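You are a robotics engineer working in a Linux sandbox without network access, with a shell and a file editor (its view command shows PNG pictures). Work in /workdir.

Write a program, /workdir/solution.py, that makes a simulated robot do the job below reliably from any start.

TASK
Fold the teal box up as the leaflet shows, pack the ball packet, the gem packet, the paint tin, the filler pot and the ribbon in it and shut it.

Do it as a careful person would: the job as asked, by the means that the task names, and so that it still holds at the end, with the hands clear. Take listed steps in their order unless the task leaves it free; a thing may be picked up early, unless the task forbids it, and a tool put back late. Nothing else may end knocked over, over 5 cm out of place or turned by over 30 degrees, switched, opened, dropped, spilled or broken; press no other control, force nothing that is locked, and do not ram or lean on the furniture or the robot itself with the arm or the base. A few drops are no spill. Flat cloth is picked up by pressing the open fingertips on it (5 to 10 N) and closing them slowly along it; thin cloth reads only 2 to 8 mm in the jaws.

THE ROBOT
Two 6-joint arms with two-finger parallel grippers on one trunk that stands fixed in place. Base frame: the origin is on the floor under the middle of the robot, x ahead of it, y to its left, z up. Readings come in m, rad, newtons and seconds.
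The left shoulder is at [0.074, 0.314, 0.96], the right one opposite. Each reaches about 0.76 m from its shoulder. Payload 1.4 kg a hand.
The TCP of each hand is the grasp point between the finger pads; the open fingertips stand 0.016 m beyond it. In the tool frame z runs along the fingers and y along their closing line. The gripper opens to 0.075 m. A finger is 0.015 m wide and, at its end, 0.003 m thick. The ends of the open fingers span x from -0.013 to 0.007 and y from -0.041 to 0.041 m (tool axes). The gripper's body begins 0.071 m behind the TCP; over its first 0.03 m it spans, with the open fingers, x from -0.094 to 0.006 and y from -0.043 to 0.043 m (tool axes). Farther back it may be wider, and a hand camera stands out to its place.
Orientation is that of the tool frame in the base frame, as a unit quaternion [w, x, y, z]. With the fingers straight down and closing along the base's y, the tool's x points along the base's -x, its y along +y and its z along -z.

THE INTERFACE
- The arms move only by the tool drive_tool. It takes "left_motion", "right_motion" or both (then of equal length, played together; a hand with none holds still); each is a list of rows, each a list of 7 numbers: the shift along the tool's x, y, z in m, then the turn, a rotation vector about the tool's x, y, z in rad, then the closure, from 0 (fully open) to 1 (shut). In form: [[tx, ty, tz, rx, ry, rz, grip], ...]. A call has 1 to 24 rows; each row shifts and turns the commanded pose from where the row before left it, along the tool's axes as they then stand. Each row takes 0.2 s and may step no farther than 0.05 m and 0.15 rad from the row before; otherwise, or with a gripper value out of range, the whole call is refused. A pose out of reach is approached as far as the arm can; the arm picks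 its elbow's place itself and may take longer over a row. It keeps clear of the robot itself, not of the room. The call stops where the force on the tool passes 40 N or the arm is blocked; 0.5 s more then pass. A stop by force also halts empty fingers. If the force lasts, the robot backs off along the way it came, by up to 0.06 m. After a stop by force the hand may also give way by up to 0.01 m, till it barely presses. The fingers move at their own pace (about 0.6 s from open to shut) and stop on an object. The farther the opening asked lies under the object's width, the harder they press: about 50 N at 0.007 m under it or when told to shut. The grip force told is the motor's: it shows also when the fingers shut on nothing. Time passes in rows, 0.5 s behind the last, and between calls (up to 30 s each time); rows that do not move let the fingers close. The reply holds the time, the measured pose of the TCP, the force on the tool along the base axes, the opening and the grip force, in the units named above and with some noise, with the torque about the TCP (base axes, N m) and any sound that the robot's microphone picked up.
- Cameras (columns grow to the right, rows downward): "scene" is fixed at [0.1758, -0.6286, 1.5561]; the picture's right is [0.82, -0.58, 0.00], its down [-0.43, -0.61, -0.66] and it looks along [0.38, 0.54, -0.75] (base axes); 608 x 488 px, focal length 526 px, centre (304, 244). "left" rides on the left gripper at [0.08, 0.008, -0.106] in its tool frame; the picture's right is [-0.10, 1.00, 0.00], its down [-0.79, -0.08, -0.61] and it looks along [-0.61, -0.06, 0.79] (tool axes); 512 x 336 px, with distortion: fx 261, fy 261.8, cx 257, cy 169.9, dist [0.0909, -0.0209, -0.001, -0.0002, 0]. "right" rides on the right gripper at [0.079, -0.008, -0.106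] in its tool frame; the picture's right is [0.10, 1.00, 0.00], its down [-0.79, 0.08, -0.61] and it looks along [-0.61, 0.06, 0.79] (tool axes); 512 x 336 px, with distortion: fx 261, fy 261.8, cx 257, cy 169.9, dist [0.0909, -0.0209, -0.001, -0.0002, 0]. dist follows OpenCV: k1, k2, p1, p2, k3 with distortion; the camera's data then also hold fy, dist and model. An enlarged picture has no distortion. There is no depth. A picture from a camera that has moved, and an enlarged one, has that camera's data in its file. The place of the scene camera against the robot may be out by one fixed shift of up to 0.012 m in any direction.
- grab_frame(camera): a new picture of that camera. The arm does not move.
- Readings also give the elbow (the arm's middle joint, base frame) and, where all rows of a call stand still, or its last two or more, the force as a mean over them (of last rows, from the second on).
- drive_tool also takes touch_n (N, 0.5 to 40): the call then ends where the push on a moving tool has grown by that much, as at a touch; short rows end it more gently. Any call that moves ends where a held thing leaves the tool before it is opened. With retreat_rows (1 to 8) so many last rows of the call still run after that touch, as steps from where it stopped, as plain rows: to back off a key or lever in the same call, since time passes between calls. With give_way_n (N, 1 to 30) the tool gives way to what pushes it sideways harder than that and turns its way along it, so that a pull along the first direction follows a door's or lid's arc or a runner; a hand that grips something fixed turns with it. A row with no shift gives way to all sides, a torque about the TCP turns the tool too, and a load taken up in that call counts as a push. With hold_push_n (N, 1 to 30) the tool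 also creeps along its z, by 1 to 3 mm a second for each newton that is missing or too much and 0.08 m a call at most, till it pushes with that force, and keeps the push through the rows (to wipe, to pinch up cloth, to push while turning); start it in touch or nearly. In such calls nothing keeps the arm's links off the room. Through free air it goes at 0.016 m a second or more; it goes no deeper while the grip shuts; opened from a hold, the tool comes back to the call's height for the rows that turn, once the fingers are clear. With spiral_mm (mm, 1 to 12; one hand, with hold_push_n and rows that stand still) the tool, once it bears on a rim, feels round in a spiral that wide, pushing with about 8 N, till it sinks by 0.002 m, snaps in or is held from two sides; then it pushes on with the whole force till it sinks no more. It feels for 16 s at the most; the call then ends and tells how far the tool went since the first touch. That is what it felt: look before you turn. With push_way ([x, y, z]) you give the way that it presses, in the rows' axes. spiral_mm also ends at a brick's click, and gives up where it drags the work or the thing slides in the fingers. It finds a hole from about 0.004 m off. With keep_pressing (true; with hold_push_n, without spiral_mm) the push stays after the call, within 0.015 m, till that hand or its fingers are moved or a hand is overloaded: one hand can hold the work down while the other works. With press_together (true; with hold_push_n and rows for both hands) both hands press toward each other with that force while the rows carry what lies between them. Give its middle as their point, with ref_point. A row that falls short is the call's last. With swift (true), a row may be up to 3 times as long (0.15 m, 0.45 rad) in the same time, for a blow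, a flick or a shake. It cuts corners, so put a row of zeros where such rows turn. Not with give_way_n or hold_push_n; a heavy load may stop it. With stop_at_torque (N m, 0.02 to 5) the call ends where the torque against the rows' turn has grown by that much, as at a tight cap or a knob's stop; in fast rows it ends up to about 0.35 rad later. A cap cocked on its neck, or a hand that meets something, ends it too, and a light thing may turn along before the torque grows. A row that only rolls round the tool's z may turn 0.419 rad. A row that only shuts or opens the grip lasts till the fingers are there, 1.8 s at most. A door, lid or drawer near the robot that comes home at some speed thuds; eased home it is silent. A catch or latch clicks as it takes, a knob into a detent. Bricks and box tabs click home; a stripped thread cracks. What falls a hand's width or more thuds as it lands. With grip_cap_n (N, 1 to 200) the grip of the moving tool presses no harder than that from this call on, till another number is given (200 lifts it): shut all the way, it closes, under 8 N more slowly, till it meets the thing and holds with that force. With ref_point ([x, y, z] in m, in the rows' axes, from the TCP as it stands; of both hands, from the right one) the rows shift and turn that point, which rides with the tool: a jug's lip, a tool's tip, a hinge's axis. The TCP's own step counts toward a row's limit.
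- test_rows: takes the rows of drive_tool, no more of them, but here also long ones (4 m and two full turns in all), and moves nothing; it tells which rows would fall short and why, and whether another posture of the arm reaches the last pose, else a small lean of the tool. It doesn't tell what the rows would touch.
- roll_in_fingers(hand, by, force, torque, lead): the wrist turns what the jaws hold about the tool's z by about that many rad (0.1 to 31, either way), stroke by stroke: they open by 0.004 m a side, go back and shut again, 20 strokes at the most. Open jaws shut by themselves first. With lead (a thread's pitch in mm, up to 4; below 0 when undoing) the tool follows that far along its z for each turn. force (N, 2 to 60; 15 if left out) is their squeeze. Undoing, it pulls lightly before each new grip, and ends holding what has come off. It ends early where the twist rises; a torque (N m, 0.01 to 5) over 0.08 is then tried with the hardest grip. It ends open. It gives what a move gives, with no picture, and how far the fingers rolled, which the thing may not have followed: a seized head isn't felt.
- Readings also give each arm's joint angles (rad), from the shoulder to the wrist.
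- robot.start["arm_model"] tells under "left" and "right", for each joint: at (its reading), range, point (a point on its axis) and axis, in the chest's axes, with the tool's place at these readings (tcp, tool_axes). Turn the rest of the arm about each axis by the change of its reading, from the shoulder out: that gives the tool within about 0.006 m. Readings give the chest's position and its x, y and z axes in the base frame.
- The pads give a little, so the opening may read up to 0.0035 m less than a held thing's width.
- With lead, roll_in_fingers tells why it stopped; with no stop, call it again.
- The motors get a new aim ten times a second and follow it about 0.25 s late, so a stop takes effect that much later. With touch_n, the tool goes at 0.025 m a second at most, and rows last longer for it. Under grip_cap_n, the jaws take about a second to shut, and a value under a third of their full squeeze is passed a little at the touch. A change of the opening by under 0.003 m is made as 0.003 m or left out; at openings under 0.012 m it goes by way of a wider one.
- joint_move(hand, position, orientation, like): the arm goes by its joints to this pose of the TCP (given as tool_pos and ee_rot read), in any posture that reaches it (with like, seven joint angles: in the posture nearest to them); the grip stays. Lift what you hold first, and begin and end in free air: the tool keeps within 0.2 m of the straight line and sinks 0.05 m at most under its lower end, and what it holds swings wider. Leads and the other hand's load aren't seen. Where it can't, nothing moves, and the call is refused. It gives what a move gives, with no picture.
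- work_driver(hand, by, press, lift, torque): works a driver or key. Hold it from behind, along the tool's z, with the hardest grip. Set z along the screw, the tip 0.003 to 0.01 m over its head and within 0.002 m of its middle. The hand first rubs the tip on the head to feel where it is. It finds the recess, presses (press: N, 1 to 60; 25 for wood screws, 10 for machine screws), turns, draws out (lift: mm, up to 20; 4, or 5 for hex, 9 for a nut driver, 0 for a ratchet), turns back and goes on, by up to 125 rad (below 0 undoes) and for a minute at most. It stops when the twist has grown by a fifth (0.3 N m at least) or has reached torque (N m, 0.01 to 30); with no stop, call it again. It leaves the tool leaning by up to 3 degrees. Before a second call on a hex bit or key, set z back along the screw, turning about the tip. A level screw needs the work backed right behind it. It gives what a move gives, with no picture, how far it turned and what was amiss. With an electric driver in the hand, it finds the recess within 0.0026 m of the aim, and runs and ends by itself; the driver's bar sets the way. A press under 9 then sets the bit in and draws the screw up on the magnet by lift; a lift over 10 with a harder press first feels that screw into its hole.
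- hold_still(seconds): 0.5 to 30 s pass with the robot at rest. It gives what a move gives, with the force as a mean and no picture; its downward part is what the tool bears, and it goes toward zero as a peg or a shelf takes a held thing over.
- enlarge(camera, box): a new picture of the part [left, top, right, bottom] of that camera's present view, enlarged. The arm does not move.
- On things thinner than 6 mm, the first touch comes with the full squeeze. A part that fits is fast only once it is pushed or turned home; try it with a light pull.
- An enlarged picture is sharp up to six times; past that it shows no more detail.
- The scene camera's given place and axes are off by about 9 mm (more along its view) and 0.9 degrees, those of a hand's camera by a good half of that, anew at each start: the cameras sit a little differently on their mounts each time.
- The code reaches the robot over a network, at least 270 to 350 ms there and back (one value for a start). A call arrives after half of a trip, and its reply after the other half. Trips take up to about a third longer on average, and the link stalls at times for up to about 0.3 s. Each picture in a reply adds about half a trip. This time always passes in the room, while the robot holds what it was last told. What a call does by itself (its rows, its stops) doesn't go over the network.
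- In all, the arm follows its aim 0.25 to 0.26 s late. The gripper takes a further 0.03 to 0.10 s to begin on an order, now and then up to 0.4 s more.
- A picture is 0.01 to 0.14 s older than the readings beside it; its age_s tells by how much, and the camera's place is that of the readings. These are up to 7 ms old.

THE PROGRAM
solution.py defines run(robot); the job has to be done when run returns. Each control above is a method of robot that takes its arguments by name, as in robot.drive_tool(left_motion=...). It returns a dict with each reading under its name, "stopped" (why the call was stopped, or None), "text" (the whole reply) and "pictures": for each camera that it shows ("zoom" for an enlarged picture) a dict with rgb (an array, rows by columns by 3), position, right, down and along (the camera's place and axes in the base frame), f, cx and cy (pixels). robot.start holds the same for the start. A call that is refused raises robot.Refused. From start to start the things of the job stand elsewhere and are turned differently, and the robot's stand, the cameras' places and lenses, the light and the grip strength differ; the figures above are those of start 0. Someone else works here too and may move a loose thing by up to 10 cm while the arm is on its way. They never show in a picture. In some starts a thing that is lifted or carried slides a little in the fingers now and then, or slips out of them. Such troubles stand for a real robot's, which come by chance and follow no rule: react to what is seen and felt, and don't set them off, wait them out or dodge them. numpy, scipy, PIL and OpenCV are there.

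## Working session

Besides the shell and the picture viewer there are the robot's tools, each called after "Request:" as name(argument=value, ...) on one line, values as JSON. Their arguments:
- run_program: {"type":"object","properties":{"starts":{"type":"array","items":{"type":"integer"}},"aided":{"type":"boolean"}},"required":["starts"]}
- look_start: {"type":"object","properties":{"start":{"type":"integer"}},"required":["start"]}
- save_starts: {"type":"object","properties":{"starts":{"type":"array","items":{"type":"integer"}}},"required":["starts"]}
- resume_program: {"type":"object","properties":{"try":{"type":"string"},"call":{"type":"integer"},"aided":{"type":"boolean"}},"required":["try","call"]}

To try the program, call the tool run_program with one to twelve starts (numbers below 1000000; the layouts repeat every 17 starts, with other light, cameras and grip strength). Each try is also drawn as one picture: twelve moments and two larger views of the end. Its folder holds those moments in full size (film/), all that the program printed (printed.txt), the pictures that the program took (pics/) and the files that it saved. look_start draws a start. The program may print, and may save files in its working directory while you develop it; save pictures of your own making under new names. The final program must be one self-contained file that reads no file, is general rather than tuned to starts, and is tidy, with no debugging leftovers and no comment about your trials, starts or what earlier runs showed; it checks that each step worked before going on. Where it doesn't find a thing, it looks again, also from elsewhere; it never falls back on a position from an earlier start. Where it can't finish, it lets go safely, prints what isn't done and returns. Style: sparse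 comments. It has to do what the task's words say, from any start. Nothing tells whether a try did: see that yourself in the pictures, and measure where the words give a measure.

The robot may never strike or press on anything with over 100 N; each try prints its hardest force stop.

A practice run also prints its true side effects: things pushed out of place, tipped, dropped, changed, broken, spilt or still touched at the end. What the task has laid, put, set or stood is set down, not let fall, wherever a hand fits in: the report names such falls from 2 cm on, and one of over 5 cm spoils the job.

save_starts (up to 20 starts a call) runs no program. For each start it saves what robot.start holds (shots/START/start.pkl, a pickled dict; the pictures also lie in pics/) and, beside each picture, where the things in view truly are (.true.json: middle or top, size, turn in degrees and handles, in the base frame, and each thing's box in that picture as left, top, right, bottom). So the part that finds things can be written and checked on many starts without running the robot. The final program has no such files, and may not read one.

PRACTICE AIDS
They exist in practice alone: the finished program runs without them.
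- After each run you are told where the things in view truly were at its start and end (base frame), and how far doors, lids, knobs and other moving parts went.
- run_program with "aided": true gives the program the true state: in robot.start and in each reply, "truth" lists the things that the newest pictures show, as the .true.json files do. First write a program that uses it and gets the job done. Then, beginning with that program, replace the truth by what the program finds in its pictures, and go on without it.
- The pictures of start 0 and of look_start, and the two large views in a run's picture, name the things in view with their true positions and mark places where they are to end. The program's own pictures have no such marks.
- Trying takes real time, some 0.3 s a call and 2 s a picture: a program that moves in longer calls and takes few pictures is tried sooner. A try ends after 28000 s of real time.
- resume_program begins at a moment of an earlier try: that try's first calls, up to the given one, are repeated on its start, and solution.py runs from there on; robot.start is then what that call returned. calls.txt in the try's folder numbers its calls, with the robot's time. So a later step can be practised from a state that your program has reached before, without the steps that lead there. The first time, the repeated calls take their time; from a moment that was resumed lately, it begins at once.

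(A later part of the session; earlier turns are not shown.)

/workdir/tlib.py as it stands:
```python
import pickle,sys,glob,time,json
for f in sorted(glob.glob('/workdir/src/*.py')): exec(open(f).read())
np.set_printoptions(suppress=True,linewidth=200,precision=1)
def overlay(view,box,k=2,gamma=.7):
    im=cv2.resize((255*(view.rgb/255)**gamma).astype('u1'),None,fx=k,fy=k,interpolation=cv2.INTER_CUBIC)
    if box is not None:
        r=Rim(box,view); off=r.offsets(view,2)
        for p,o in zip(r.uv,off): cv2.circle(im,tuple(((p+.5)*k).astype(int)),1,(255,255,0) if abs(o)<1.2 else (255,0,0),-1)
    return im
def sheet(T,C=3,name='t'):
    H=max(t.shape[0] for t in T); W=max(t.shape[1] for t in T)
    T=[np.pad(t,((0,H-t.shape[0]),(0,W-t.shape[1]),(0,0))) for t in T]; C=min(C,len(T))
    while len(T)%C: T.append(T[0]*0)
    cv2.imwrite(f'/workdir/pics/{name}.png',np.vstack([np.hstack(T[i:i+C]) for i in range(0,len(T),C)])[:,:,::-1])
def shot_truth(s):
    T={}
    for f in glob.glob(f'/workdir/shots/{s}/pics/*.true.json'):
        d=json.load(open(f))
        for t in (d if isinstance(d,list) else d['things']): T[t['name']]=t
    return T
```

```bash
cd /workdir; cat src/g_build.py src/i_run.py; cat dev.py mk.py
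```

```text
def tipped(angle):
    return about(PANELS["back"][1] - Z * CARD / 2, X * angle * RAD)


class Builder(Folder):
    """Folds the box step by step."""

    HOLD = [["near"], [-0.03], (30, 20), (-Y, Y)]

    def sides(self):
        for _ in SIDES:
            flat = [side for side in ("far", "near") if self.box.fold[side] < 68]
            if flat:
                self.crease(*self.side_site(flat), 71)
            standing = [side for side in SIDES if self.box.fold[side] > 60]
            self.bring(self.flat_spot() if "near" in standing else self.flat_spot(0.09), standing)

    def gauge_left(self):
        self.park(self.right)
        self.study(self.left, 0.002)

    def astride(self, point, tilt, width=0.0, finger=0, lean=0):
        """A hand whose jaws close along the box's y, pointing back by tilt; finger 1 is the front one, -1 the other."""
        z = rot(-X * tilt * RAD) @ [np.sin(lean * RAD), 0, -np.cos(lean * RAD)]
        return self.box.pose @ tool(z, -X, np.array(point), TIP + Y * finger * width / 2 + X * 0.0005 * lean)

    def pin(self, x):
        """The left hand pins the blank's front end to the table."""
        def pose(height):
            return self.astride([x, 0.182, CARD + height], 41)

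        self.hover(self.left, lambda: backed(pose(0.02), 0.1), 0)
        self.move(self.left, pose(0.008), settle=1)
        self.move(self.left, pose(-0.004), speed=0.03)
        self.move(self.left, pose(0), force=-12 * Z)

    def unpin(self):
        self.move(self.left, self.left.want)
        self.move(self.left, backed(raised(self.left.want, 0.02), 0.1))

    def ear(self, name, least, goal):
        """Takes an ear by its faces from above and twists it in."""
        side = PANELS[name][0]
        s, e = SIDES[side], PANELS[name][2][0]

        def pose(angle, tilt, upright=87):
            grip = tool([-s * np.cos(tilt * RAD), -e * np.sin(tilt * RAD), 0], Y * e * s, np.array([s * 0.1135, e * 0.1305, 0]))
            return self.box.folded({side: upright, name: angle}).frames[name] @ grip

        def entry(lead, tilt):
            angle = self.box.fold[name]
            return frame(pose(angle + lead, tilt)[:3, :3], pose(angle, tilt, self.box.fold[side])[:3, 3])

        def key_poses(how):
            return [backed(entry(*how), 0.06), entry(*how)] + [pose(angle, how[1]) for angle in (60, 105, goal)]

        for _ in range(4):
            lead, tilt = self.right.easiest(list(itertools.product((0, 12, 22, 30), (0, 10, 20))), key_poses)
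            self.hover(self.right, lambda: backed(entry(lead, tilt), 0.06), 0.04)
            if self.box.fold[name] > least:
                return
            self.move(self.right, entry(lead, tilt), settle=1)
            self.unsure = {side: (55, 100), name: (0, 125)}
            self.grip(self.right, 0.015)
            self.seize()
            self.turn(lambda angle: pose(angle, tilt), self.box.fold[name] + lead, goal, 88)
            self.let_go(0.026, 0.07)
            self.see(self.right)
            if self.box.fold[name] > least:
                return
        raise Trouble(f"the {name} doesn't stay in")

    def ears(self):
        self.bring(self.flat_spot())
        pinned = None
        for name, pin in (("far back ear", -0.055), ("near back ear", -0.055), ("far front ear", -0.055), ("near front ear", 0.055)):
            least, goal = (70, 138) if "front" in name else (76, 149)
            if self.box.fold[name] > least:
                continue
            if pin != pinned:
                if pinned:
                    self.aside()
                    self.unpin()
                self.pin(pin)
                pinned = pin
            self.ear(name, least, goal)
        if pinned:
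            self.unpin()

    def aside(self):
        self.go(self.right, tool([0.25, 0, -1], -X, apply(self.box.pose, [-0.03, -0.12, 0.13])))

    def front(self):
        """The right hand lifts the blank's front end for the left to get under it and push the wall up."""
        def wedge(y, z):
            return self.astride([-0.01, y, z], 52)

        for _ in range(3):
            if self.box.fold["front"] > 27:
                return
            self.bring(self.flat_spot())
            self.take_side(self.HOLD, self.box.pose @ tipped(10), lying(*self.tray_spot()))
            self.carry(tipped(10))
            self.go(self.left, wedge(0.23, 0.11), 0)
            self.move(self.left, wedge(0.215, 0.024), settle=1)
            self.move(self.left, wedge(0.168, 0.022), speed=0.05)
            self.carry(np.eye(4))
            self.unsure |= {"front": (0, 75)}
            arc = [(25, 0.078), (35, 0.07), (50, 0.06), (65, 0.048), (80, 0.042), (86, 0.04)]
            self.move(self.left, [wedge(0.09 + r * np.cos(a * RAD), r * np.sin(a * RAD)) for a, r in arc], speed=0.06, settle=1)
            self.wait(6)
            self.move(self.left, [wedge(0.125, 0.045), wedge(0.19, 0.06), wedge(0.22, 0.13)], speed=0.08)
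            self.see(self.left)
        raise Trouble("the front wall doesn't stay up")

    def roll_over(self):
        """The left hand folds the wall's top and the inner wall over and clamps them to the front wall."""
        hand, x = self.left, -0.01

        def push(front, top, inner, tilt, width, lean, off=0.0):
            panel = Box(np.eye(4), {"front": front, "top": top, "inner": inner}).frames["inner"]
            point = apply(panel, [x, 0.1895, -CARD / 2 - off]) + Y * 0.003 * np.clip((100 - top - inner) / 20, 0, 1)
            width = min(0.056, (0.089 - point[1]) / np.cos(tilt * RAD)) if width is None else width
            return self.astride(point, tilt, width, -1, lean), width

        def clamp(height, width, lean, tilt=0):
            return self.astride([x, 0.088, height], tilt, width, 1, lean)

        start = self.box.fold["front"]
        lean = hand.easiest((0, 8, 14, 20), lambda a: [push(85, 50, 13, 20, 0.056, a)[0], clamp(0.008, 0.034, a),
                                                       clamp(0.09, 0.05, a), (clamp(0.004, 0.009, a), -20 * Z)])
        behind = push(start, 0, 0, 50, 0, lean, 0.016)[0]
        self.go(hand, frame(None, self.box.pose[:3, :3] @ [0, 0.025, 0.06]) @ behind, 0)
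        self.move(hand, [frame(None, self.box.pose[:3, :3] @ [0, 0.025, 0.005]) @ behind, behind], speed=0.08, settle=1)
        self.unsure |= {"front": (25, 95), "top": (0, 95), "inner": (0, 125)}
        for press, part in ((2, [(start, 0, 0, 45, 0), (max(start, 60), 5, 5, 35, 0.02), (80, 12, 12, 25, 0.04),
                                 (85, 30, 13, 22, 0.056), (85, 50, 13, 20, 0.056)]),
                            (4, [(85, 70, 13, 20, 0.056), (86, 88, 13, 18, 0.056)]),
                            (7, [(87, 88, 25, 15, None), (88, 88, 40, 10, None)])):
            poses, widths = zip(*(push(*way, lean) for way in part))
            self.move(hand, list(poses), list(widths), -press * Z, speed=0.04)
        self.move(hand, clamp(0.02, 0.04, lean, 5), 0.04, -7 * Z, speed=0.03)
        self.move(hand, clamp(0.008, 0.034, lean), 0.034, -4 * Z, speed=0.03, settle=2)
        for width in (0.026, 0.02, 0.014, 0.009, 0.005):
            self.move(hand, [clamp(0.008, width, lean)] * 2, width, speed=0.03)
        self.move(hand, [clamp(0.008, 0.009, lean)] * 4, 0, speed=0.03)
        self.grip(hand, 0.03)
        self.move(hand, clamp(0.09, 0.03, lean))

    def press_home(self):
        """Presses on the wall's top till the tabs click into their slots."""
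        def pose(x, height, lean):
            return self.box.pose @ tool([lean, -0.5 * lean, -1], Y, np.array([x, 0.0815, height]))

        for x, press in ((0.015, 12), (-0.02, 16), (0.045, 16), (0.01, 25)):
            if self.clicks >= 2:
                return
            lean = self.left.easiest((0, 0.15, 0.3, 0.45), lambda a: [pose(x, 0.085, a), (pose(x, 0.055, a), -press * Z)])
            self.travel(self.left, pose(x, 0.085, lean), 0)
            self.move(self.left, pose(x, 0.063, lean), settle=2)
            self.move(self.left, pose(x, 0.052, lean), speed=0.03)
            self.move(self.left, [pose(x, 0.055, lean)] * 3, force=-press * Z)
            self.move(self.left, pose(x, 0.055, lean))
            self.move(self.left, pose(x, 0.085, lean))
        if self.clicks < 2:
            raise Trouble("the tabs don't click")

    def tray(self):
        if self.held is None:
            self.take_side(self.HOLD, lying(*self.tray_spot()))
        self.slide(self.tray_spot())
        if self.box.fold["inner"] < 80:
            self.roll_over()
            self.box = self.box.folded({"front": 89, "top": 76, "inner": 103, "far": 89, "near": 89,
                                        "far front ear": 90, "near front ear": 90})
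            self.unsure = {}
        self.press_home()
        self.box = self.box.folded({"top": 81, "inner": 98})
        self.let_go()
        self.park(self.left)

    def back(self):
        """Tips the tray over its back edge, so that the table folds the back wall."""
        for _ in range(3):
            if self.box.fold["back"] > 15:
                return
            tilts = [tipped(angle) for angle in np.linspace(0, 88, 13)]
            self.take_side([["near"], (0, -0.03), (-22, -12, -32), (-Y, Y)], *(self.box.pose @ T for T in tilts[::3]))
            self.unsure = {"back": (0, 45)}
            self.carry(*tilts, speed=0.1)
            self.carry(*tilts[::-1], speed=0.1)
            self.let_go()
            self.see(self.right)
        raise Trouble("the back wall doesn't stay up")

    def steady(self):
        """The left hand holds the tray down with the front wall's top edge in the gap between its fingers."""
        def pose(y, z):
            return self.astride([-0.045, y, z], 60, 0.012, 1)

        self.hover(self.left, lambda: pose(0.13, 0.11), 0.012)
        self.move(self.left, pose(0.1, 0.051), settle=2)
        self.move(self.left, pose(0.087, 0.051), speed=0.03, settle=1)
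        self.move(self.left, pose(0.087, 0.042), speed=0.03)
        self.move(self.left, pose(0.087, 0.044), force=-10 * Z)

    def unsteady(self):
        self.move(self.left, self.left.want)
        self.move(self.left, raised(backed(self.left.want, 0.03), 0.02))

    def wings(self):
        self.bring(self.tray_spot(0.082))
        self.aside()
        self.steady()
        for wing in ("far wing", "near wing"):
            if self.box.fold[wing] < 84:
                self.crease(wing, (-0.235, -Y, 157), 84)
        if self.box.fold["flap"] < 55:
            self.crease("flap", (-0.015, -X, 110), 55)
        self.unsteady()
        self.park(self.right)


class Job(Builder):
    def steps(self):
        return [("finding the box", self.survey),
                ("the side walls", self.sides),
                ("gauging the left arm", self.gauge_left),
                ("the ears", self.ears),
                ("the front wall", self.front),
                ("the inner wall", self.tray),
                ("the back wall", self.back),
                ("the wings and the flap", self.wings)]

    def withdraw(self):
        """Lets go and lifts both hands clear."""
        for hand in self.hands[::-1]:
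            try:
                if apply(hand.want, TIP)[2] < self.clear_height():
                    self.travel(hand, hand.want, min(OPENING, hand.opening + 0.02))
                self.park(hand)
            except Trouble as trouble:
                print(f"The {hand.name} hand can't withdraw: {trouble}")
        self.held = None

    def attempt(self, name, step):
        for _ in range(4):
            try:
                step()
                return True
            except (Trouble, self.robot.Refused) as trouble:
                print(f"Trouble with {name}: {trouble}")
                self.withdraw()
        return False


def run(robot):
    job = Job(robot)
    steps = job.steps()
    while steps and job.attempt(*steps[0]):
        steps.pop(0)
    job.withdraw()
    print("Not done: " + ", ".join(name for name, _ in steps) if steps else "The box is folded, packed and shut.")


# ---- dev harness
import pickle, io, contextlib, traceback, base64, zlib, time, sys
np.set_printoptions(suppress=True, linewidth=200, precision=1)
TN={'right side':'near','left side':'far','right front ear':'near front ear','left front ear':'far front ear','right back ear':'near back ear','left back ear':'far back ear','front wall':'front','wall top':'top','inner wall':'inner','back wall':'back','lid':'lid','lid flap':'flap','right lid wing':'near wing','left lid wing':'far wing'}
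def short(n): return ''.join(w[0] for w in n.split()) if ' ' in n else n
def dump(o):
    if isinstance(o,(Hand,Chain,Box,Ground,Rig)) or type(o).__name__ in('Item',): return ('OBJ',type(o).__name__,{k:dump(v) for k,v in o.__dict__.items() if k not in('robot','left','right')})
    if isinstance(o,list): return [dump(x) for x in o]
    if isinstance(o,dict): return {k:dump(v) for k,v in o.items()}
    return o
def load(o):
    if isinstance(o,tuple) and len(o)==3 and isinstance(o[0],str) and o[0]=='OBJ':
        c=globals()[o[1]]; x=c.__new__(c); x.__dict__.update({k:load(v) for k,v in o[2].items()}); return x
    if isinstance(o,list): return [load(x) for x in o]
    if isinstance(o,dict): return {k:load(v) for k,v in o.items()}
    return o
class Spy:
    def __init__(s,robot,n=0): s.r=robot; s.start=robot.start; s.Refused=robot.Refused; s.n=n; s.T={}; s.now={}; s.calls=[]; s.pic=None; s.t=0; s.upd(robot.start)
    def upd(s,r):
        if 'truth' in r: s.now={t['name']:t for t in r['truth']}; s.T.update(s.now)
        s.t=r.get('t',s.t)
    def folds(s): return {TN[k[9:]]:t['now'] for k,t in s.now.items() if k[9:] in TN}
    def __getattr__(s,name):
        def call(**kw):
            s.n+=1; r=getattr(s.r,name)(**kw); s.upd(r)
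            if r.get('pictures'): s.pic=r['pictures']
            odd=[l for l in r.get('text','').split('\n') if l.startswith(('stopped','heard')) or 'out of reach' in l]
            if odd: print('  ! #%d'%s.n,' | '.join(odd).replace('; the commanded pose is now the measured one','')[:220])
            s.calls.append((s.n,name,kw,{k:v for k,v in r.items() if k not in('pictures','text')}))
            return r
        return call
def state(spy,box=None):
    b=spy.T.get('teal box'); out=''
    if b:
        out='T(%.3f %.3f %.0f%s)'%(*b['centre'][:2],b['yaw']%360-180,' tilt%d'%b['tilt'] if b['tilt'] else '')
        if box: out+=' e(%.0f %.0f %.1f z%.1f)'%((box.spot[0]-b['centre'][0])*1e3,(box.spot[1]-b['centre'][1])*1e3,box.spot[2]/RAD-(b['yaw']%360-180),(box.pose[2,3]-TABLE-CARD/2)*1e3)
    F=spy.folds()
    for n in CREASES:
        t=F.get(n); m=box.fold[n] if box else None
        if box is None:
            if t is not None and abs(t)>3: out+=' %s %.0f'%(short(n),t)
        elif (t is not None and abs(t-m)>3) or n in state.watch: out+=' %s %.0f/%s'%(short(n),m,'%.0f'%t if t is not None else '?')
    return out
state.watch=()
LOOKS=[]; _find=find_box
def find_box(box,view,unsure=None,*a,**kw):
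    t0=time.process_time(); fit=_find(box,view,unsure,*a,**kw); spy=JOB.robot; state.watch=tuple(unsure or ())
    cam=list(spy.pic)[0]; ok=fit.good and all(fit.shows(c) for c in unsure or ())
    if VERBOSE>1 or not ok or unsure: print(' look #%d %s n%d %.2f%s'%(spy.n,cam[0],fit.count,fit.share,'' if ok else ' BAD' if not fit.good else ' UNSHOWN'),state(spy,fit.box))
    pic=dict(spy.pic[cam]); pic['rgb']=cv2.imencode('.png',np.asarray(pic['rgb'],'u1'))[1]
    LOOKS.append(dict(n=spy.n,cam=cam,pic=pic,pose=view.pose,box=(box.pose,box.fold),unsure=unsure,a=a,kw=kw,fit=(fit.box.pose,fit.box.fold,fit.count,fit.share,ok),truth=dict(spy.now),T=dict(spy.T)))
    return fit
def say(*a):
    print('  #%d'%JOB.robot.n,*a,state(JOB.robot))
_cal=Hand.calibrate
def cal(self,s,spot,lee):
    r=_cal(self,s,spot,lee)
    if len(s)>4: print(' cal',self.name,len(s),'miss',r[1]*1e3,'dq',self.errors[:6]/RAD,'base',self.errors[6:9]*1e3,'cam',self.errors[9:12]*1e3)
    return r
Hand.calibrate=cal
def traced(cls,*names):
    for n in names:
        def f(self,*a,_f=getattr(cls,n),_n=n,**k):
            r=_f(self,*a,**k); say(_n); return r
        setattr(cls,n,f)
traced(Builder,'roll_over','press_home')
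VERBOSE=1; RESUME=None; UNTIL=99; HOOK=None
def run(robot):
    global JOB
    with open('out.txt','w') as o, contextlib.redirect_stdout(o):
        try:
            if RESUME:
                n,k,d=pickle.loads(zlib.decompress(base64.b64decode(RESUME))); JOB=load(d); JOB.robot=Spy(robot,n); JOB.left,JOB.right=JOB.hands
            else: k=0; JOB=Job(Spy(robot))
            spy=JOB.robot; steps=JOB.steps()
            if HOOK: HOOK(JOB)
            for i in range(k,min(UNTIL,len(steps))):
                print('==',i,steps[i][0],'#%d t=%.0f'%(spy.n,spy.t)); ok=JOB.attempt(*steps[i])
                if i==0: print('edge',JOB.ground.edge,np.round(JOB.flat_spot(),3).tolist(),np.round(JOB.tray_spot(),3).tolist())
                if not ok: print('GAVE UP'); break
                pickle.dump((spy.n,i+1,dump(JOB)),open('state%d.pkl'%(i+1),'wb'))
            else:
                if UNTIL>len(steps): JOB.withdraw()
            print('== end #%d t=%.0f'%(spy.n,spy.t),state(spy))
        except Exception: traceback.print_exc(file=o)
        pickle.dump(LOOKS,open('looks.pkl','wb')); pickle.dump(JOB.robot.calls,open('calls.pkl','wb'))
#!/usr/bin/env python3
"""mk.py [-r run state] [-u until] [-v level] [extra.py]: dev build; mk.py final: plain build"""
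import sys,glob,base64,zlib,pickle,py_compile
a=sys.argv[1:]; s=''.join(open(f).read() for f in sorted(glob.glob('/workdir/src/*.py')))
if a!=['final']:
    s+=open('/workdir/dev.py').read()
    while a:
        k=a.pop(0)
        if k=='-r':
            run=sorted(glob.glob('/workdir/runs/'+a.pop(0)+'*'))[-1]; b=open(run+'/state%s.pkl'%a.pop(0),'rb').read()
            s+='RESUME=%r\n'%base64.b64encode(zlib.compress(b)).decode(); print('resume',run,'call',pickle.loads(b)[0])
        elif k=='-u': s+='UNTIL=%s\n'%a.pop(0)
        elif k=='-v': s+='VERBOSE=%s\n'%a.pop(0)
        else: s+=open(k).read()
open('/workdir/solution.py','w').write(s); py_compile.compile('/workdir/solution.py',doraise=True)
```

```bash
cd /workdir; cat src/c_see.py; cat old/dev_front.py; cat calls.py o.py lk.py glib.py sub.py
```

```text
class View:
    """A picture freed of its lens's distortion; read is where the camera was read to be, pose where it is."""

    def __init__(self, picture):
        u, _, vt = np.linalg.svd(np.column_stack([picture["right"], picture["down"], picture["along"]]))
        self.read = self.pose = frame(u @ vt, picture["position"])
        self.f = np.array([picture["f"], picture.get("fy", picture["f"])])
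        self.centre = np.array([picture["cx"], picture["cy"]]) - 0.5
        K = np.array([[self.f[0], 0, self.centre[0]], [0, self.f[1], self.centre[1]], [0, 0, 1]])
        rgb = np.asarray(picture["rgb"], np.float32)
        self.size = np.array(rgb.shape[1::-1])
        maps = cv2.initUndistortRectifyMap(K, np.array(picture.get("dist", np.zeros(5)), float), None, K,
                                           rgb.shape[1::-1], cv2.CV_32FC1)
        self.valid = cv2.erode(cv2.remap(np.ones(rgb.shape[:2], np.float32), *maps, cv2.INTER_NEAREST),
                               np.ones((5, 5)), borderValue=0)
        self.rgb = cv2.GaussianBlur(cv2.remap(rgb, *maps, cv2.INTER_CUBIC).clip(0, 255), (0, 0), 0.6)
        self.teal = tealness(self.rgb)

    @property
    def eye(self):
        return self.pose[:3, 3]

    def project(self, points):
        c = apply(inv(self.pose), points)
        return np.where(c[..., 2:] > 0.02, c[..., :2] / np.maximum(c[..., 2:], 0.02) * self.f + self.centre, -1e3)

    def rays(self, uv):
        n = (uv - self.centre) / self.f
        return np.concatenate([n, np.ones_like(n[..., :1])], -1) @ self.pose[:3, :3].T

    def holds(self, uv):
        return sample(self.valid, uv) > 0.99

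    def gradient(self, points, normal):
        """How a shift of each point moves its picture along the normal (px per m)."""
        c = apply(inv(self.pose), points)
        n = normal * self.f
        return np.c_[n, -(n * c[:, :2]).sum(1) / c[:, 2]] / c[:, 2:] @ self.pose[:3, :3].T


def sample(image, uv):
    if uv.size == 0:
        return np.zeros(uv.shape[:-1] + image.shape[2:], np.float32)
    grid = uv.astype(np.float32).reshape(len(uv), -1, 2)
    return cv2.remap(image, grid, None, cv2.INTER_LINEAR).reshape(uv.shape[:-1] + image.shape[2:])


def tealness(rgb):
    """About 0.3 or more on the card, near 0 on grey, below 0 on wood."""
    r, g, b = np.moveaxis(rgb, -1, 0)
    return (np.minimum(g, b + 0.25 * g) - r) / (g + 12)


class Rim:
    """The points of the card's edges where a view should pass from teal to something else."""

    def __init__(self, box, view, panels=NAMES, width=1.0):
        chosen = np.isin(RIM_PANEL, [NAMES.index(n) for n in panels])
        panel = RIM_PANEL[chosen]
        F = np.array(list(box.frames.values()))[panel]
        at = np.einsum("nij,nj->ni", F[:, :3, :3], RIM_AT[chosen]) + F[:, :3, 3]
        uv = view.project(at)
        along = view.project(at + 0.001 * np.einsum("nij,nj->ni", F[:, :3, :3], RIM_WAY[chosen])) - uv
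        length = np.linalg.norm(along, axis=1)
        keep = view.holds(uv) & (length > 0.1)
        panel, at, uv = panel[keep], at[keep], uv[keep]
        normal = along[keep, ::-1] * [1, -1] / length[keep, None]
        steps = np.array([-2.5 * width, -0.3, 0.3, 1.8 * width])
        steps = np.r_[steps, -steps[[3, 0]]]
        depth, teal = box.hit(view.eye, view.rays(uv + normal * steps[:, None, None]).reshape(-1, 3))
        depth, teal = depth.reshape(6, -1), teal.reshape(6, -1)
        bare = depth[1:3].min(0) > (at - view.eye) @ view.pose[:3, 2] - 0.005
        falls = teal[0] & teal[1] & ~teal[2] & ~teal[3]
        rises = teal[5] & teal[2] & ~teal[1] & ~teal[4]
        keep = bare & (falls | rises)
        self.panel, self.at, self.uv = panel[keep], at[keep], uv[keep]
        self.normal = (normal * np.where(falls, 1, -1)[:, None])[keep]

    def score(self, view):
        inner, outer = (sample(view.teal, self.uv + k * self.normal) for k in (-2.5, 1.3))
        return np.where(np.abs(inner) < 0.1, -0.02, np.clip(inner.clip(None, 0.45) - outer, 0, 0.3) - 0.12).sum()

    def offsets(self, view, reach):
        """How far along its normal each point's nearest edge lies; nan where there is none."""
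        steps = np.arange(-reach - 3, reach + 3.1, 0.5)
        uv = self.uv[:, None] + self.normal[:, None] * steps[:, None]
        rgb = sample(view.rgb, uv)
        green, teal = rgb[..., 1] - rgb[..., 0], tealness(rgb)
        drop = green[:, 3:-7] - green[:, 7:-3]
        before, peak, after = drop[:, :-2], drop[:, 1:-1], drop[:, 2:]
        inner, outer = teal[:, 2:-10], np.minimum(teal[:, 9:-3], teal[:, 11:-1])
        good = (peak >= before) & (peak > after) & (peak > 3) & (inner > 0.16) & (outer < 0.65 * inner - 0.02)
        good &= view.holds(uv[:, 6:-6])
        place = steps[6:-6] + 0.25 * (before - after) / np.minimum(before - 2 * peak + after, -1e-3)
        place = np.where(good, place, np.inf)
        best = place[np.arange(len(place)), np.abs(place).argmin(1)]
        return np.where(np.isfinite(best), best, np.nan)


LYING = np.array([0.03, 0.03, 0.002, 0.008, 0.008, 0.2])
LOOSE = np.array([0.05, 0.05, 0.05, 0.2, 0.2, 0.2])


class Fit:
    """The box fitted to the edges in a view; slack tells how many degrees each crease may be off."""

    def __init__(self, box, view, slack=None, play=LYING, reaches=(12, 8, 5, 3, 2, 2), panels=NAMES):
        spread = np.r_[play, [(slack or {}).get(n, 1.0) * RAD for n in CREASES]]
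        total = np.zeros(len(spread))
        self.box, self.count, self.share = box, 0, 0.0
        for reach in reaches:
            rim = Rim(box, view, panels)
            off = rim.offsets(view, reach)
            found = np.isfinite(off)
            if found.sum() < 20:
                return
            at, g, off = rim.at[found], view.gradient(rim.at[found], rim.normal[found]), off[found]
            hinges = [(apply(box.frames[n], PANELS[n][1]), box.frames[n][:3, :3] @ PANELS[n][2]) for n in CREASES]
            swing = np.column_stack([np.cross(at - point, g) @ axis for point, axis in hinges])
            J = np.c_[g, np.cross(at - box.pose[:3, 3], g), swing * SWINGS[rim.panel[found]]]
            scale, step = max(0.5, reach / 4), np.zeros(len(spread))
            for _ in range(5):
                weight = 0.3 / scale ** 2 / (1 + ((off - J @ step) / scale) ** 2) ** 2
                info = J.T @ (J * weight[:, None]) + np.diag(spread ** -2)
                step = np.linalg.solve(info, J.T @ (weight * off) - total / spread ** 2)
            total += step
            pose = frame(rot(step[3:6]) @ box.pose[:3, :3], box.pose[:3, 3] + step[:3])
            box = Box(pose, {n: box.fold[n] + turn / RAD for n, turn in zip(CREASES, step[6:])})
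        met = np.zeros(len(found), bool)
        met[found] = np.abs(off - J @ step) < 1.2
        shown = met | (np.abs(sample(view.teal, rim.uv - 2.5 * rim.normal)) > 0.1)
        self.box, self.count, self.share = box, met.sum(), met.sum() / shown.sum()
        self.covariance = np.linalg.inv(info)
        self.doubt = np.sqrt(np.diag(self.covariance))
        self.panel, self.met = rim.panel[shown], met[shown]

    @property
    def good(self):
        return self.count > 60 and self.share > 0.6 and self.doubt[:2].max() < 0.003

    def shows(self, crease):
        """Whether the edges of this panel are where the fit has them."""
        met = self.met[self.panel == NAMES.index(crease)]
        return met.sum() >= 6 and met.mean() > 0.5 and self.doubt[6 + CREASES.index(crease)] < 3 * RAD


def swung(box, view, unsure):
    """The box with each of these creases at the angle in its range that suits the view best."""
    for crease, (low, high) in unsure.items():
        later = set(list(unsure)[list(unsure).index(crease) + 1:])
        panels = [n for n in NAMES if crease in lineage(n) and not later & set(lineage(n))]
        boxes = [box.folded({crease: angle}) for angle in np.arange(low, high + 1, 1.5)]
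        box = max(boxes, key=lambda b: Rim(b, view, panels).score(view))
    return box


def guesses(box, view, span, turn, count=5):
    """Poses on the table near the box's own at which its outline suits the view."""
    step = max(0.006, span / 14)
    zoom = view.f[0] / np.linalg.norm(view.eye - box.pose[:3, 3])
    rim = Rim(box, view, width=5 * zoom / 500)
    if len(rim.at) < 20:
        return []
    pick = np.linspace(0, len(rim.at) - 1, 120).astype(int)
    at, across = rim.at[pick], view.rays(rim.normal[pick] + view.centre) - view.pose[:3, 2]
    across *= 0.8 * step / np.linalg.norm(across, axis=1)[:, None]
    teal = cv2.GaussianBlur((view.teal.clip(0.05, 0.3) - 0.05) * view.valid, (0, 0), 0.5 * step * zoom)
    shifts = np.array([(x, y, 0) for x in np.arange(-span, span + 1e-6, step) for y in np.arange(-span, span + 1e-6, step)])
    scored = []
    for yaw in np.arange(-turn, turn + 1e-6, step / 0.2):
        T = about(box.pose[:3, 3], Z * yaw)
        inner, outer = (view.project(apply(T, at + k * across) + shifts[:, None]) for k in (-1, 1))
        score = ((sample(teal, inner) - sample(teal, outer)) * view.holds(outer)).sum(1)
        scored += [(score[i], frame(None, shifts[i]) @ T @ box.pose) for i in np.argsort(-score)[:3]]
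    poses = []
    for _, pose in sorted(scored, key=lambda s: -s[0]):
        if all(gap(pose, p)[0] > 2.5 * step or gap(pose, p)[1] > 12 * step for p in poses):
            poses.append(pose)
    return poses[:count]


def find_box(box, view, unsure=None, play=LYING, span=0.13, turn=0.6, reaches=(12, 8, 5, 3, 2, 2)):
    """Fits the box near where it was, else farther off; unsure gives the range of creases that have moved."""
    unsure = unsure or {}
    settled = [n for n in NAMES if not set(lineage(n)) & set(unsure)]
    slack = {n: 2 for n in CREASES if abs(box.fold[n]) > 5} | dict.fromkeys(unsure, 8)

    def attempt(pose):
        fit = Fit(box.moved(pose), view, slack, play, reaches, settled)
        if not unsure:
            return fit
        found = swung(fit.box if fit.count > 30 else box.moved(pose), view, unsure)
        return Fit(found.moved(lying(*found.spot)), view, slack, play, (6, 4, 3, 2, 2))

    fits = [attempt(box.pose)]
    for reach, swing in ((0.03, 0.15), (span, turn)):
        if fits[0].good and fits[0].share > 0.7:
            break
        fits += [attempt(pose) for pose in guesses(box, view, reach, swing, 3)]
        fits.sort(key=lambda f: -f.count * f.share)
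    return fits[0]
def allsay(g,tag,h):
    b=g.T['teal box']; E=inv(g.want[h])@g.pose(h)
    print(' ',tag,'#%d'%g.n,h,'err',E[:3,3]*1e3,'w %.1f'%(g.r[h+'_gripper_width']*1e3),g.r[h+'_gripper_force'],g.r[h+'_ft_force'],b['centre'],b['yaw'],b['tilt'],{k:v for k,v in g.seen.items() if abs(v)>.9 and 'front e' not in k and k not in ('near','far')})
def take_side(g,h,side,y,tilt,cam):
    box=g.box(); s=1 if side=='far' else -1; t=tilt*RAD
    G=tipT(aim([-s*np.cos(t),np.sin(t),0],cam),np.array([s*(.0815+.028),y,0]),[-.003,0,TIP])
    T=box.frames()[side]@G
    g.move(h,T@frame(None,[0,0,-.045]),grip=.5,v=.25,w=1.2,grip_cap_n=200); g.move(h,T,fix=1); g.move(h,T,grip=1)
    T=box.folded({side:89*RAD}).frames()[side]@G; g.move(h,T); allsay(g,'took',h)
    return inv(box.pose)@T
def side_hand(B,x,y,z,tau,w,finger):
    R=B[:3,:3]@aim([0,-np.sin(tau*RAD),-np.cos(tau*RAD)],-X); s=np.sign(R[:,1]@B[:3,1])*(1 if finger=='B' else -1)
    return tipT(R,apply(B,[x,y,z]),[-.003,s*w/2,TIP])
def front(g,goal):
    G=take_side(g,'right','near',-.03,30,-Y); B=g.box().pose; h='left'
    up=B@about(np.array([0,-.0865,-.0014]),X*9*RAD)
    g.move('right',up@G,v=.05,fix=1); allsay(g,'pitched','right')
    w=.05; x=-.01
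    g.move(h,side_hand(B,x,.27,.09,40,w,'B'),grip=1-w/.075,v=.25,w=1.2)
    g.move(h,[side_hand(B,x,.215,.025,45,.075,'B')],grip=0,fix=1)
    g.move(h,[side_hand(B,x,.195,.008,45,.075,'B'),side_hand(B,x,.172,.008,45,.075,'B')],v=.05); allsay(g,'under',h); g.zoom(apply(B,[0,.1,0]),.16)
    g.move('right',B@G,v=.05,fix=1); allsay(g,'down','right')
    for part in([(20,.080,45),(35,.070,45),(50,.06,40)],[(65,.048,35),(80,.042,25),(92,.04,20)]):
        g.move(h,[side_hand(B,x,.0865+r*np.cos(a*RAD)+.0014,r*np.sin(a*RAD),t,.075,'B') for a,r,t in part],v=.06); allsay(g,'a%d'%part[-1][0],h)
    g.r=g.robot.hold_still(seconds=6); g.zoom(apply(B,[0,.1,0]),.16)
    g.move(h,[side_hand(B,x,.125,.045,30,.075,'B'),side_hand(B,x,.20,.14,30,.075,'B')]); allsay(g,'off',h)
    B=Box(*goal).pose; g.move('right',B@G,v=.05,fix=1); g.snap('scene'); allsay(g,'moved','right')
    return G
def roll_over(g,x=-.01,r=.043):
    h='left'; box=g.box(); B=box.pose
    def hand(a,top,inner,tau,w=None,back=0):
        F=Box(0,0,0,dict(front=a*RAD,top=top*RAD,inner=inner*RAD)).frames(np.eye(4))['inner']
        p=apply(F,[0,.1465+r,-.0014-back]); p[1]+=.003*np.clip((100-top-inner)/20,0,1)
        w=w or min(.056,(.089-p[1])/np.cos(tau*RAD))
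        return side_hand(B,x,p[1],p[2],tau,w,'A'),float(1-w/.075)
    a0=box.fold['front']/RAD
    T,gr=hand(a0,0,0,50,.056,.03); g.move(h,[frame(None,Z*.05)@T,T],grip=gr,fix=1)
    for part,F in (([(a0,0,0,45,.056),(60,5,5,35,.056),(80,12,12,25,.056),(85,30,13,22,.056),(85,50,13,20,.056)],2),([(85,70,13,20,.056),(86,88,13,18,.056)],4),([(87,88,25,15),(88,88,40,10)],7)):
        P=[hand(*p) for p in part]; g.move(h,[p[0] for p in P],grip=[p[1] for p in P],v=.04,F=-F*Z); allsay(g,str(part[-1]),h)
    def down(z,w,tau=0,y=.088): return side_hand(B,x,y,z,tau,w,'B')
    g.move(h,down(.02,.04,5),grip=1-.04/.075,F=-7*Z,v=.03); allsay(g,'z20',h)
    g.move(h,down(.008,.034),grip=1-.034/.075,F=-4*Z,v=.03,fix=2); allsay(g,'z8',h)
    for w in(.026,.02,.014,.009,.005):
        g.move(h,[down(.008,w)]*2,grip=1-w/.075,v=.03); allsay(g,'w%d'%(w*1e3),h)
    g.move(h,down(.004,.009),v=.03,F=-20*Z); allsay(g,'push',h)
    T=down(.008,.009)
    g.move(h,[T]*4,grip=1); allsay(g,'clamp',h)
    g.move(h,T,grip=.3); allsay(g,'open',h); g.move(h,frame(None,Z*.1)@T); allsay(g,'up',h);g.zoom(apply(B,[0,.08,0.04]),.13)
import sys
exec(open('/workdir/tlib.py').read())
run=sorted(glob.glob('/workdir/runs/'+sys.argv[1]+'*'))[-1]; a,b=map(int,sys.argv[2:4]); h=sys.argv[4] if len(sys.argv)>4 else 'right'; names=sys.argv[5:]
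C=pickle.load(open(run+'/calls.pkl','rb'))
for n,name,kw,r in C:
    if a<=n<=b and h+'_tool_pos' in r and (name!='drive_tool' or h+'_motion' in kw):
        T=read_pose(r,h); t={x['name']:x for x in r.get('truth',[])}; bx=t.get('teal box',{})
        rows=kw.get(h+'_motion',[])
        print(n,name[:5],len(rows),'ask %.1f'%(75*(1-rows[-1][6])) if rows else '','w %.1f %.0fN'%(r[h+'_gripper_width']*1e3,r[h+'_gripper_force']),apply(T,TIP)*1e3,'z',(T[:3,2]*100).round().astype(int),'F',np.round(r[h+'_ft_force']).astype(int),bx.get('centre'),bx.get('tilt') or '',{k[9:]:x['now'] for k,x in t.items() if 'now' in x and (k[9:] in names if names else abs(x['now'])>2)})
import sys,glob,re
"""o.py RUN [from step] : compact log"""
for run in sorted(glob.glob('/workdir/runs/'+sys.argv[1]+'*')):
    k=int(sys.argv[2]) if len(sys.argv)>2 else 0; on=k==0; left=0; print('####',run[14:])
    for l in open(run+'/out.txt'):
        l=l.rstrip(); m=re.match(r'== (\d+)',l)
        if m: on=int(m[1])>=k
        if not on or l.startswith(' cal'): continue
        if 'left the tool' in l: left+=1; continue
        l=re.sub(r' \(the readings are.*|; the commanded.*|approached as far as the arm can','',l).replace('stopped in ','').replace('the force on the tool passed its limit','FORCE')
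        l=re.sub(r'T\(\S+ \S+ \S+\) (?=e)','',l).replace(' look ',' ')
        print(l[:170]+(' ~%d'%left if left else '')); left=0
"""lk.py run n1,n2,.. [k] [cols] : overlays of logged looks (refit with current code if env R=1)"""
import sys,os
exec(open('/workdir/tlib.py').read())
def looks(tag):
    return pickle.load(open(sorted(glob.glob('/workdir/runs/'+tag+'*'))[-1]+'/looks.pkl','rb'))
def mkview(l):
    p=dict(l['pic']); p['rgb']=cv2.imdecode(p['rgb'],1); v=View(p); v.pose=l['pose']; return v
if __name__=='__main__':
    L=looks(sys.argv[1]); ns=list(map(int,sys.argv[2].split(','))); k=float(sys.argv[3]) if len(sys.argv)>3 else 1.5; T=[]
    for l in L:
        if l['n'] in ns:
            v=mkview(l); b=Box(*l['fit'][:2])
            if os.environ.get('R'):
                f=find_box(Box(*l['box']),v,l['unsure'],*l['a'],**l['kw']); b=f.box; print(l['n'],f.count,round(f.share,2),f.good,{c:(round(b.fold[c]),f.shows(c)) for c in l['unsure'] or ()})
            im=overlay(v,None if os.environ.get('N') else b,k); cv2.putText(im,str(l['n']),(20,30),0,.8,(255,255,255),2); T.append(im)
    sheet(T,int(sys.argv[4]) if len(sys.argv)>4 else 2)
exec(open('/workdir/lk.py').read().split("if __"+"name__")[0])
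src=open('/workdir/dev.py').read(); exec(src[src.index('def load'):src.index('class Spy')])
def picture(p):
    d=json.load(open(p[:-4]+'.json')); d['rgb']=cv2.imread(p)[:,:,::-1]; return d
def rundir(s): return sorted(glob.glob('/workdir/runs/'+s+'*'))[-1]
def job(s,k): 
    J=load(pickle.load(open(rundir(s)+'/state%d.pkl'%k,'rb'))[2]); J.left,J.right=J.hands; return J
def sub(f,a,b):
    f='/workdir/'+(f if '.' in f else [x for x in __import__('glob').glob('src/'+f+'_*',root_dir='/workdir')][0])
    s=open(f).read(); assert s.count(a)>=1,(f,a); open(f,'w').write(s.replace(a,b))
```

```bash
cd /workdir; python3 o.py 058 4 | cut -c1-200 | head -90; python3 calls.py 058_start5 262 285 left "front wall" "wall top" "inner wall" "right front ear" "left front ear" | cut -c1-260
```

```text
#### 058_start12
== 4 the front wall #262 t=585
 #283 l n136 0.96 UNSHOWN e(-2 -5 -0.2 z0.3) front 31/30 near 55/89
 #286 l n213 0.89 e(-2 -7 -0.6 z0.4) front 29/29 near 88/89
== 5 the inner wall #286 t=637
  ! #287 right hand out of reach, : row 6 (row 6: the arm would meet the other arm; short by 0.012 m and 0.0 rad)
Trouble with the inner wall: the arm can't reach the pose
  ! #291 right hand out of reach, : row 1 (row 1: the arm would meet the other arm; short by 0.011 m and 0.0 rad)
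The right hand can't withdraw: the arm can't reach the pose
  #325 roll_over T(0.409 -0.013 1 tilt3) front 86 top 36 inner 87 near 88 nfe 89 nbe 88 far 85 ffe 89 ~2
Trouble with the inner wall: the tabs don't click ~1
 #374 r n53 0.41 BAD e(-8 -5 -0.8 z1.0) inner 103/74 near 88/81 nfe 90/80 far 89/80
 #376 r n93 0.54 BAD e(-3 -6 -0.5 z2.5) inner 103/74 near 85/81 nfe 90/80 far 89/80 ffe 90/81
 #378 r n118 0.45 BAD e(-5 -4 -0.9 z1.0) front 88/45 inner 103/74 near 87/81 nfe 90/80 far 89/80 ffe 90/81
 #380 r n114 0.52 BAD e(2 -5 -1.0 z2.6) front 89/45 inner 103/74 near 89/81 nfe 90/80 far 87/80 ffe 90/81
 #382 r n152 0.57 BAD e(-1 -7 -1.1 z-0.0) front 90/45 top 76/31 inner 103/74 near 89/81 nfe 90/80 ffe 90/81
  ! #405 left hand out of reach, : row 1 (row 1: the arm would meet the other arm; short by 0.01 m and 0.0 rad)
Trouble with the inner wall: the arm can't reach the pose
  ! #406 right hand out of reach, : row 1 (row 1: the arm would meet the other arm; short by 0.005 m and 0.017 rad)
The right hand can't withdraw: the arm can't reach the pose
 #414 r n117 0.77 e(-0 -8 -0.9 z1.7) inner 103/74 near 80/80 nfe 90/80 far 83/80
  ! #434 left hand out of reach, : row 1 (row 1: the arm would meet the other arm; short by 0.007 m and 0.017 rad)
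Trouble with the inner wall: the arm can't reach the pose
  ! #435 right hand out of reach, : row 1 (row 1: the arm would meet the other arm; short by 0.004 m and 0.017 rad)
The right hand can't withdraw: the arm can't reach the pose
GAVE UP
== end #440 t=934 T(0.396 -0.018 5) front 41 inner 74 near 81 nfe 80 nbe 88 far 80 fbe 87
#### 058_start3
== 4 the front wall #279 t=600
 #291 r n90 0.97 e(9 -8 -0.5 z-0.4) near 81/81
 #312 l n140 0.85 UNSHOWN e(13 -9 -0.4 z1.1) front 31/28 top 1/6 near 66/87
 #313 s n196 0.96 UNSHOWN e(9 -8 -1.0 z-3.6) front -3/28 top 0/6 near 65/87
 #314 s n196 0.97 UNSHOWN e(9 -8 -0.9 z-3.0) front -3/28 top 0/6 near 65/87
Trouble with the front wall: the box can't be made out
 #322 r n154 0.98 UNSHOWN e(10 -8 0.0 z-1.5) front 30/26 near 80/81
 #324 r n100 0.93 e(8 -8 -0.1 z-0.8) front 30/26 top 1/6 near 81/81
 #345 l n131 0.83 UNSHOWN e(12 -8 -0.6 z0.5) front 34/31 top 1/6 near 70/89 nfe 78/83
 #346 s n287 0.98 e(7 -8 -0.8 z0.1) front 32/31 top 1/6 near 65/89 nfe 78/83
 #347 s n285 0.98 e(6 -8 -0.8 z0.3) front 32/31 top 1/6 near 66/89 nfe 78/83
Trouble with the front wall: the box can't be made out
== 5 the inner wall #352 t=759
 #355 r n153 0.97 UNSHOWN e(10 -8 -0.7 z-1.3) front 34/31 near 80/81
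 #357 r n93 0.87 UNSHOWN e(7 -8 -0.8 z-0.2) front 35/31 top 1/6 near 82/81
 #359 r n157 0.92 e(7 -7 -0.9 z-0.9) front 35/31 top 1/6 near 81/81
  #392 roll_over T(0.363 -0.177 0 tilt1) front 55 top 31 inner 74 near 89 nfe 87 nbe 85 far 81 ffe 82 fbe 87 ~4
  ! #407 left hand out of reach, : row 5 (row 5: the arm would meet the other arm; short by 0.01 m and 0.035 rad)
Trouble with the inner wall: the arm can't reach the pose
  ! #409 right hand out of reach, : row 1 (row 1: the arm would meet the other arm; short by 0.005 m and 0.035 rad)
The right hand can't withdraw: the arm can't reach the pose
 #417 r n66 0.55 BAD e(8 -12 -0.8 z3.1) inner 103/72 near 86/81 nfe 90/76 far 88/81
 #419 r n95 0.57 BAD e(10 -9 -0.7 z2.4) inner 103/72 near 89/81 nfe 90/76 far 86/81 ffe 90/80
 #423 r n73 0.59 BAD e(4 -11 -0.8 z1.6) inner 103/72 near 87/81 nfe 90/76
  ! #449 left hand out of reach, : row 5 (row 5: the arm would meet the other arm; short by 0.014 m and 0.035 rad)
Trouble with the inner wall: the arm can't reach the pose
  ! #450 right hand out of reach, : row 1 (row 1: the arm would meet the other arm; short by 0.004 m and 0.017 rad) | row 1 (left hand): FORCE at 40 N (t
The right hand can't withdraw: row 1 (left hand): FORCE at 40 N
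 #458 r n114 0.82 e(11 -9 -1.1 z-1.7) inner 103/72 near 81/81 nfe 90/77
  ! #483 left hand out of reach, : row 4 (row 4: the arm would meet the other arm; short by 0.004 m and 0.017 rad)
Trouble with the inner wall: the arm can't reach the pose
  ! #485 right hand out of reach, : row 1 (row 1: the arm would meet the other arm; short by 0.01 m and 0.0 rad)
The right hand can't withdraw: the arm can't reach the pose
 #493 r n112 0.77 e(7 -12 -0.7 z-0.4) inner 103/72 near 84/81 nfe 90/77 nbe 85/80
  ! #516 left hand out of reach, : row 5 (row 5: the arm would meet the other arm; short by 0.014 m and 0.035 rad)
Trouble with the inner wall: the arm can't reach the pose
  ! #518 right hand out of reach, : row 1 (row 1: the arm would meet the other arm; short by 0.01 m and 0.0 rad)
The right hand can't withdraw: the arm can't reach the pose
GAVE UP
== end #522 t=1065 T(0.346 -0.162 3) front 17 near 80 nfe 62 nbe 80 far 80 fbe 87
#### 058_start5
== 4 the front wall #239 t=558
 #259 l n135 0.95 UNSHOWN e(16 -5 0.4 z0.3) front 33/32 near 58/89
 #262 l n231 0.93 e(16 -6 0.1 z0.6) front 30/31 near 88/89
== 5 the inner wall #262 t=611
  ! #263 right hand out of reach, : row 6 (row 6: the arm would meet the other arm; short by 0.007 m and 0.0 rad)
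Trouble with the inner wall: the arm can't reach the pose
  ! #266 right hand out of reach, : row 2 (row 2: the arm would meet the other arm; short by 0.011 m and 0.0 rad)
The right hand can't withdraw: the arm can't reach the pose
  #299 roll_over T(0.377 -0.041 -1 tilt1) front 52 top 49 inner 61 near 89 nfe 86 nbe 87 far 82 ffe 83 fbe 88 ~1
  ! #311 left hand out of reach, : row 1 (row 1: the arm would meet the other arm; short by 0.007 m and 0.017 rad)
Trouble with the inner wall: the arm can't reach the pose
  ! #314 right hand out of reach, : row 1 (row 1: the arm would meet the other arm; short by 0.012 m and 0.0 rad)
The right hand can't withdraw: the arm can't reach the pose
  ! #342 left hand out of reach, : row 1 (row 1: the arm would meet the other arm; short by 0.01 m and 0.017 rad)
Trouble with the inner wall: the arm can't reach the pose
  ! #344 right hand out of reach, : row 1 (row 1: the arm would meet the other arm; short by 0.011 m and 0.0 rad)
The right hand can't withdraw: the arm can't reach the pose
 #351 r n98 0.82 e(15 -6 0.1 z1.3) front 87/50 top 75/50 inner 103/61 near 82/82 nfe 90/82 far 87/81
  ! #369 left hand out of reach, : row 1 (row 1: the arm would meet the other arm; short by 0.005 m and 0.0 rad)
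Trouble with the inner wall: the arm can't reach the pose
  ! #370 right hand out of reach, : row 1 (row 1: the arm would meet the other arm; short by 0.003 m and 0.017 rad)
264 joint 0  w 0.0 42N [320.9 -84.8 876.8] z [ 13   2 -99] F [-3  5 -1] [0.382, -0.112, 0.742]  {'right front ear': 82.2, 'front wall': 28.6, 'wall top': 1.2, 'left front ear': 80.7}
267 drive 24 ask 75.0 w 74.9 0N [406.8 325.6 940.7] z [  -1    5 -100] F [ 4 -1  1] [0.382, -0.112, 0.742]  {'right front ear': 81.2, 'front wall': 28.6, 'left front ear': 80.7}
268 drive 14 ask 75.0 w 74.9 0N [280.4 481.2 959.2] z [  -4   -2 -100] F [1 1 0] [0.382, -0.112, 0.742]  {'right front ear': 81.2, 'front wall': 28.6, 'left front ear': 80.7}
269 joint 0  w 74.9 0N [280.4 481.2 959.2] z [  -4   -2 -100] F [0 1 1] [0.382, -0.112, 0.742]  {'right front ear': 81.2, 'front wall': 28.6, 'left front ear': 80.7}
281 drive 24 ask 0.0 w 0.0 38N [369.9 173.4 840.2] z [ -2 -76 -64] F [ 0 -1  2] [0.378, -0.042, 0.742]  {'inner wall': 1.3, 'wall top': 1.2, 'right front ear': 81.5, 'front wall': 25.7}
282 drive 6 ask 0.0 w 0.0 38N [369.2 148.4 778.8] z [ -2 -76 -64] F [1 1 0] [0.378, -0.042, 0.742]  {'inner wall': 1.3, 'wall top': 1.2, 'front wall': 25.7, 'right front ear': 81.6, 'left front ear': 80.7}
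283 drive 1 ask 0.0 w 0.0 38N [367.9 146.6 777.2] z [ -2 -76 -64] F [0 0 1] [0.378, -0.042, 0.742]  {'inner wall': 1.3, 'wall top': 1.2, 'front wall': 25.7, 'right front ear': 81.6, 'left front ear': 80.7}
284 drive 21 ask 56.0 w 55.7 0N [364.   52.8 811.9] z [ -5 -31 -95] F [-3  4  3] [0.377, -0.043, 0.742]  {'inner wall': 13.3, 'wall top': 27.5, 'front wall': 90.5, 'right front ear': 90.1, 'left front ear': 95.4}
285 drive 6 ask 56.0 w 55.7 0N [363.9  39.  782.5] z [ -5 -28 -96] F [-3  5  7] [0.377, -0.043, 0.742]  {'wall top': 83.3, 'inner wall': 12.9, 'front wall': 90.6, 'right front ear': 90.6, 'left front ear': 108.3}
```

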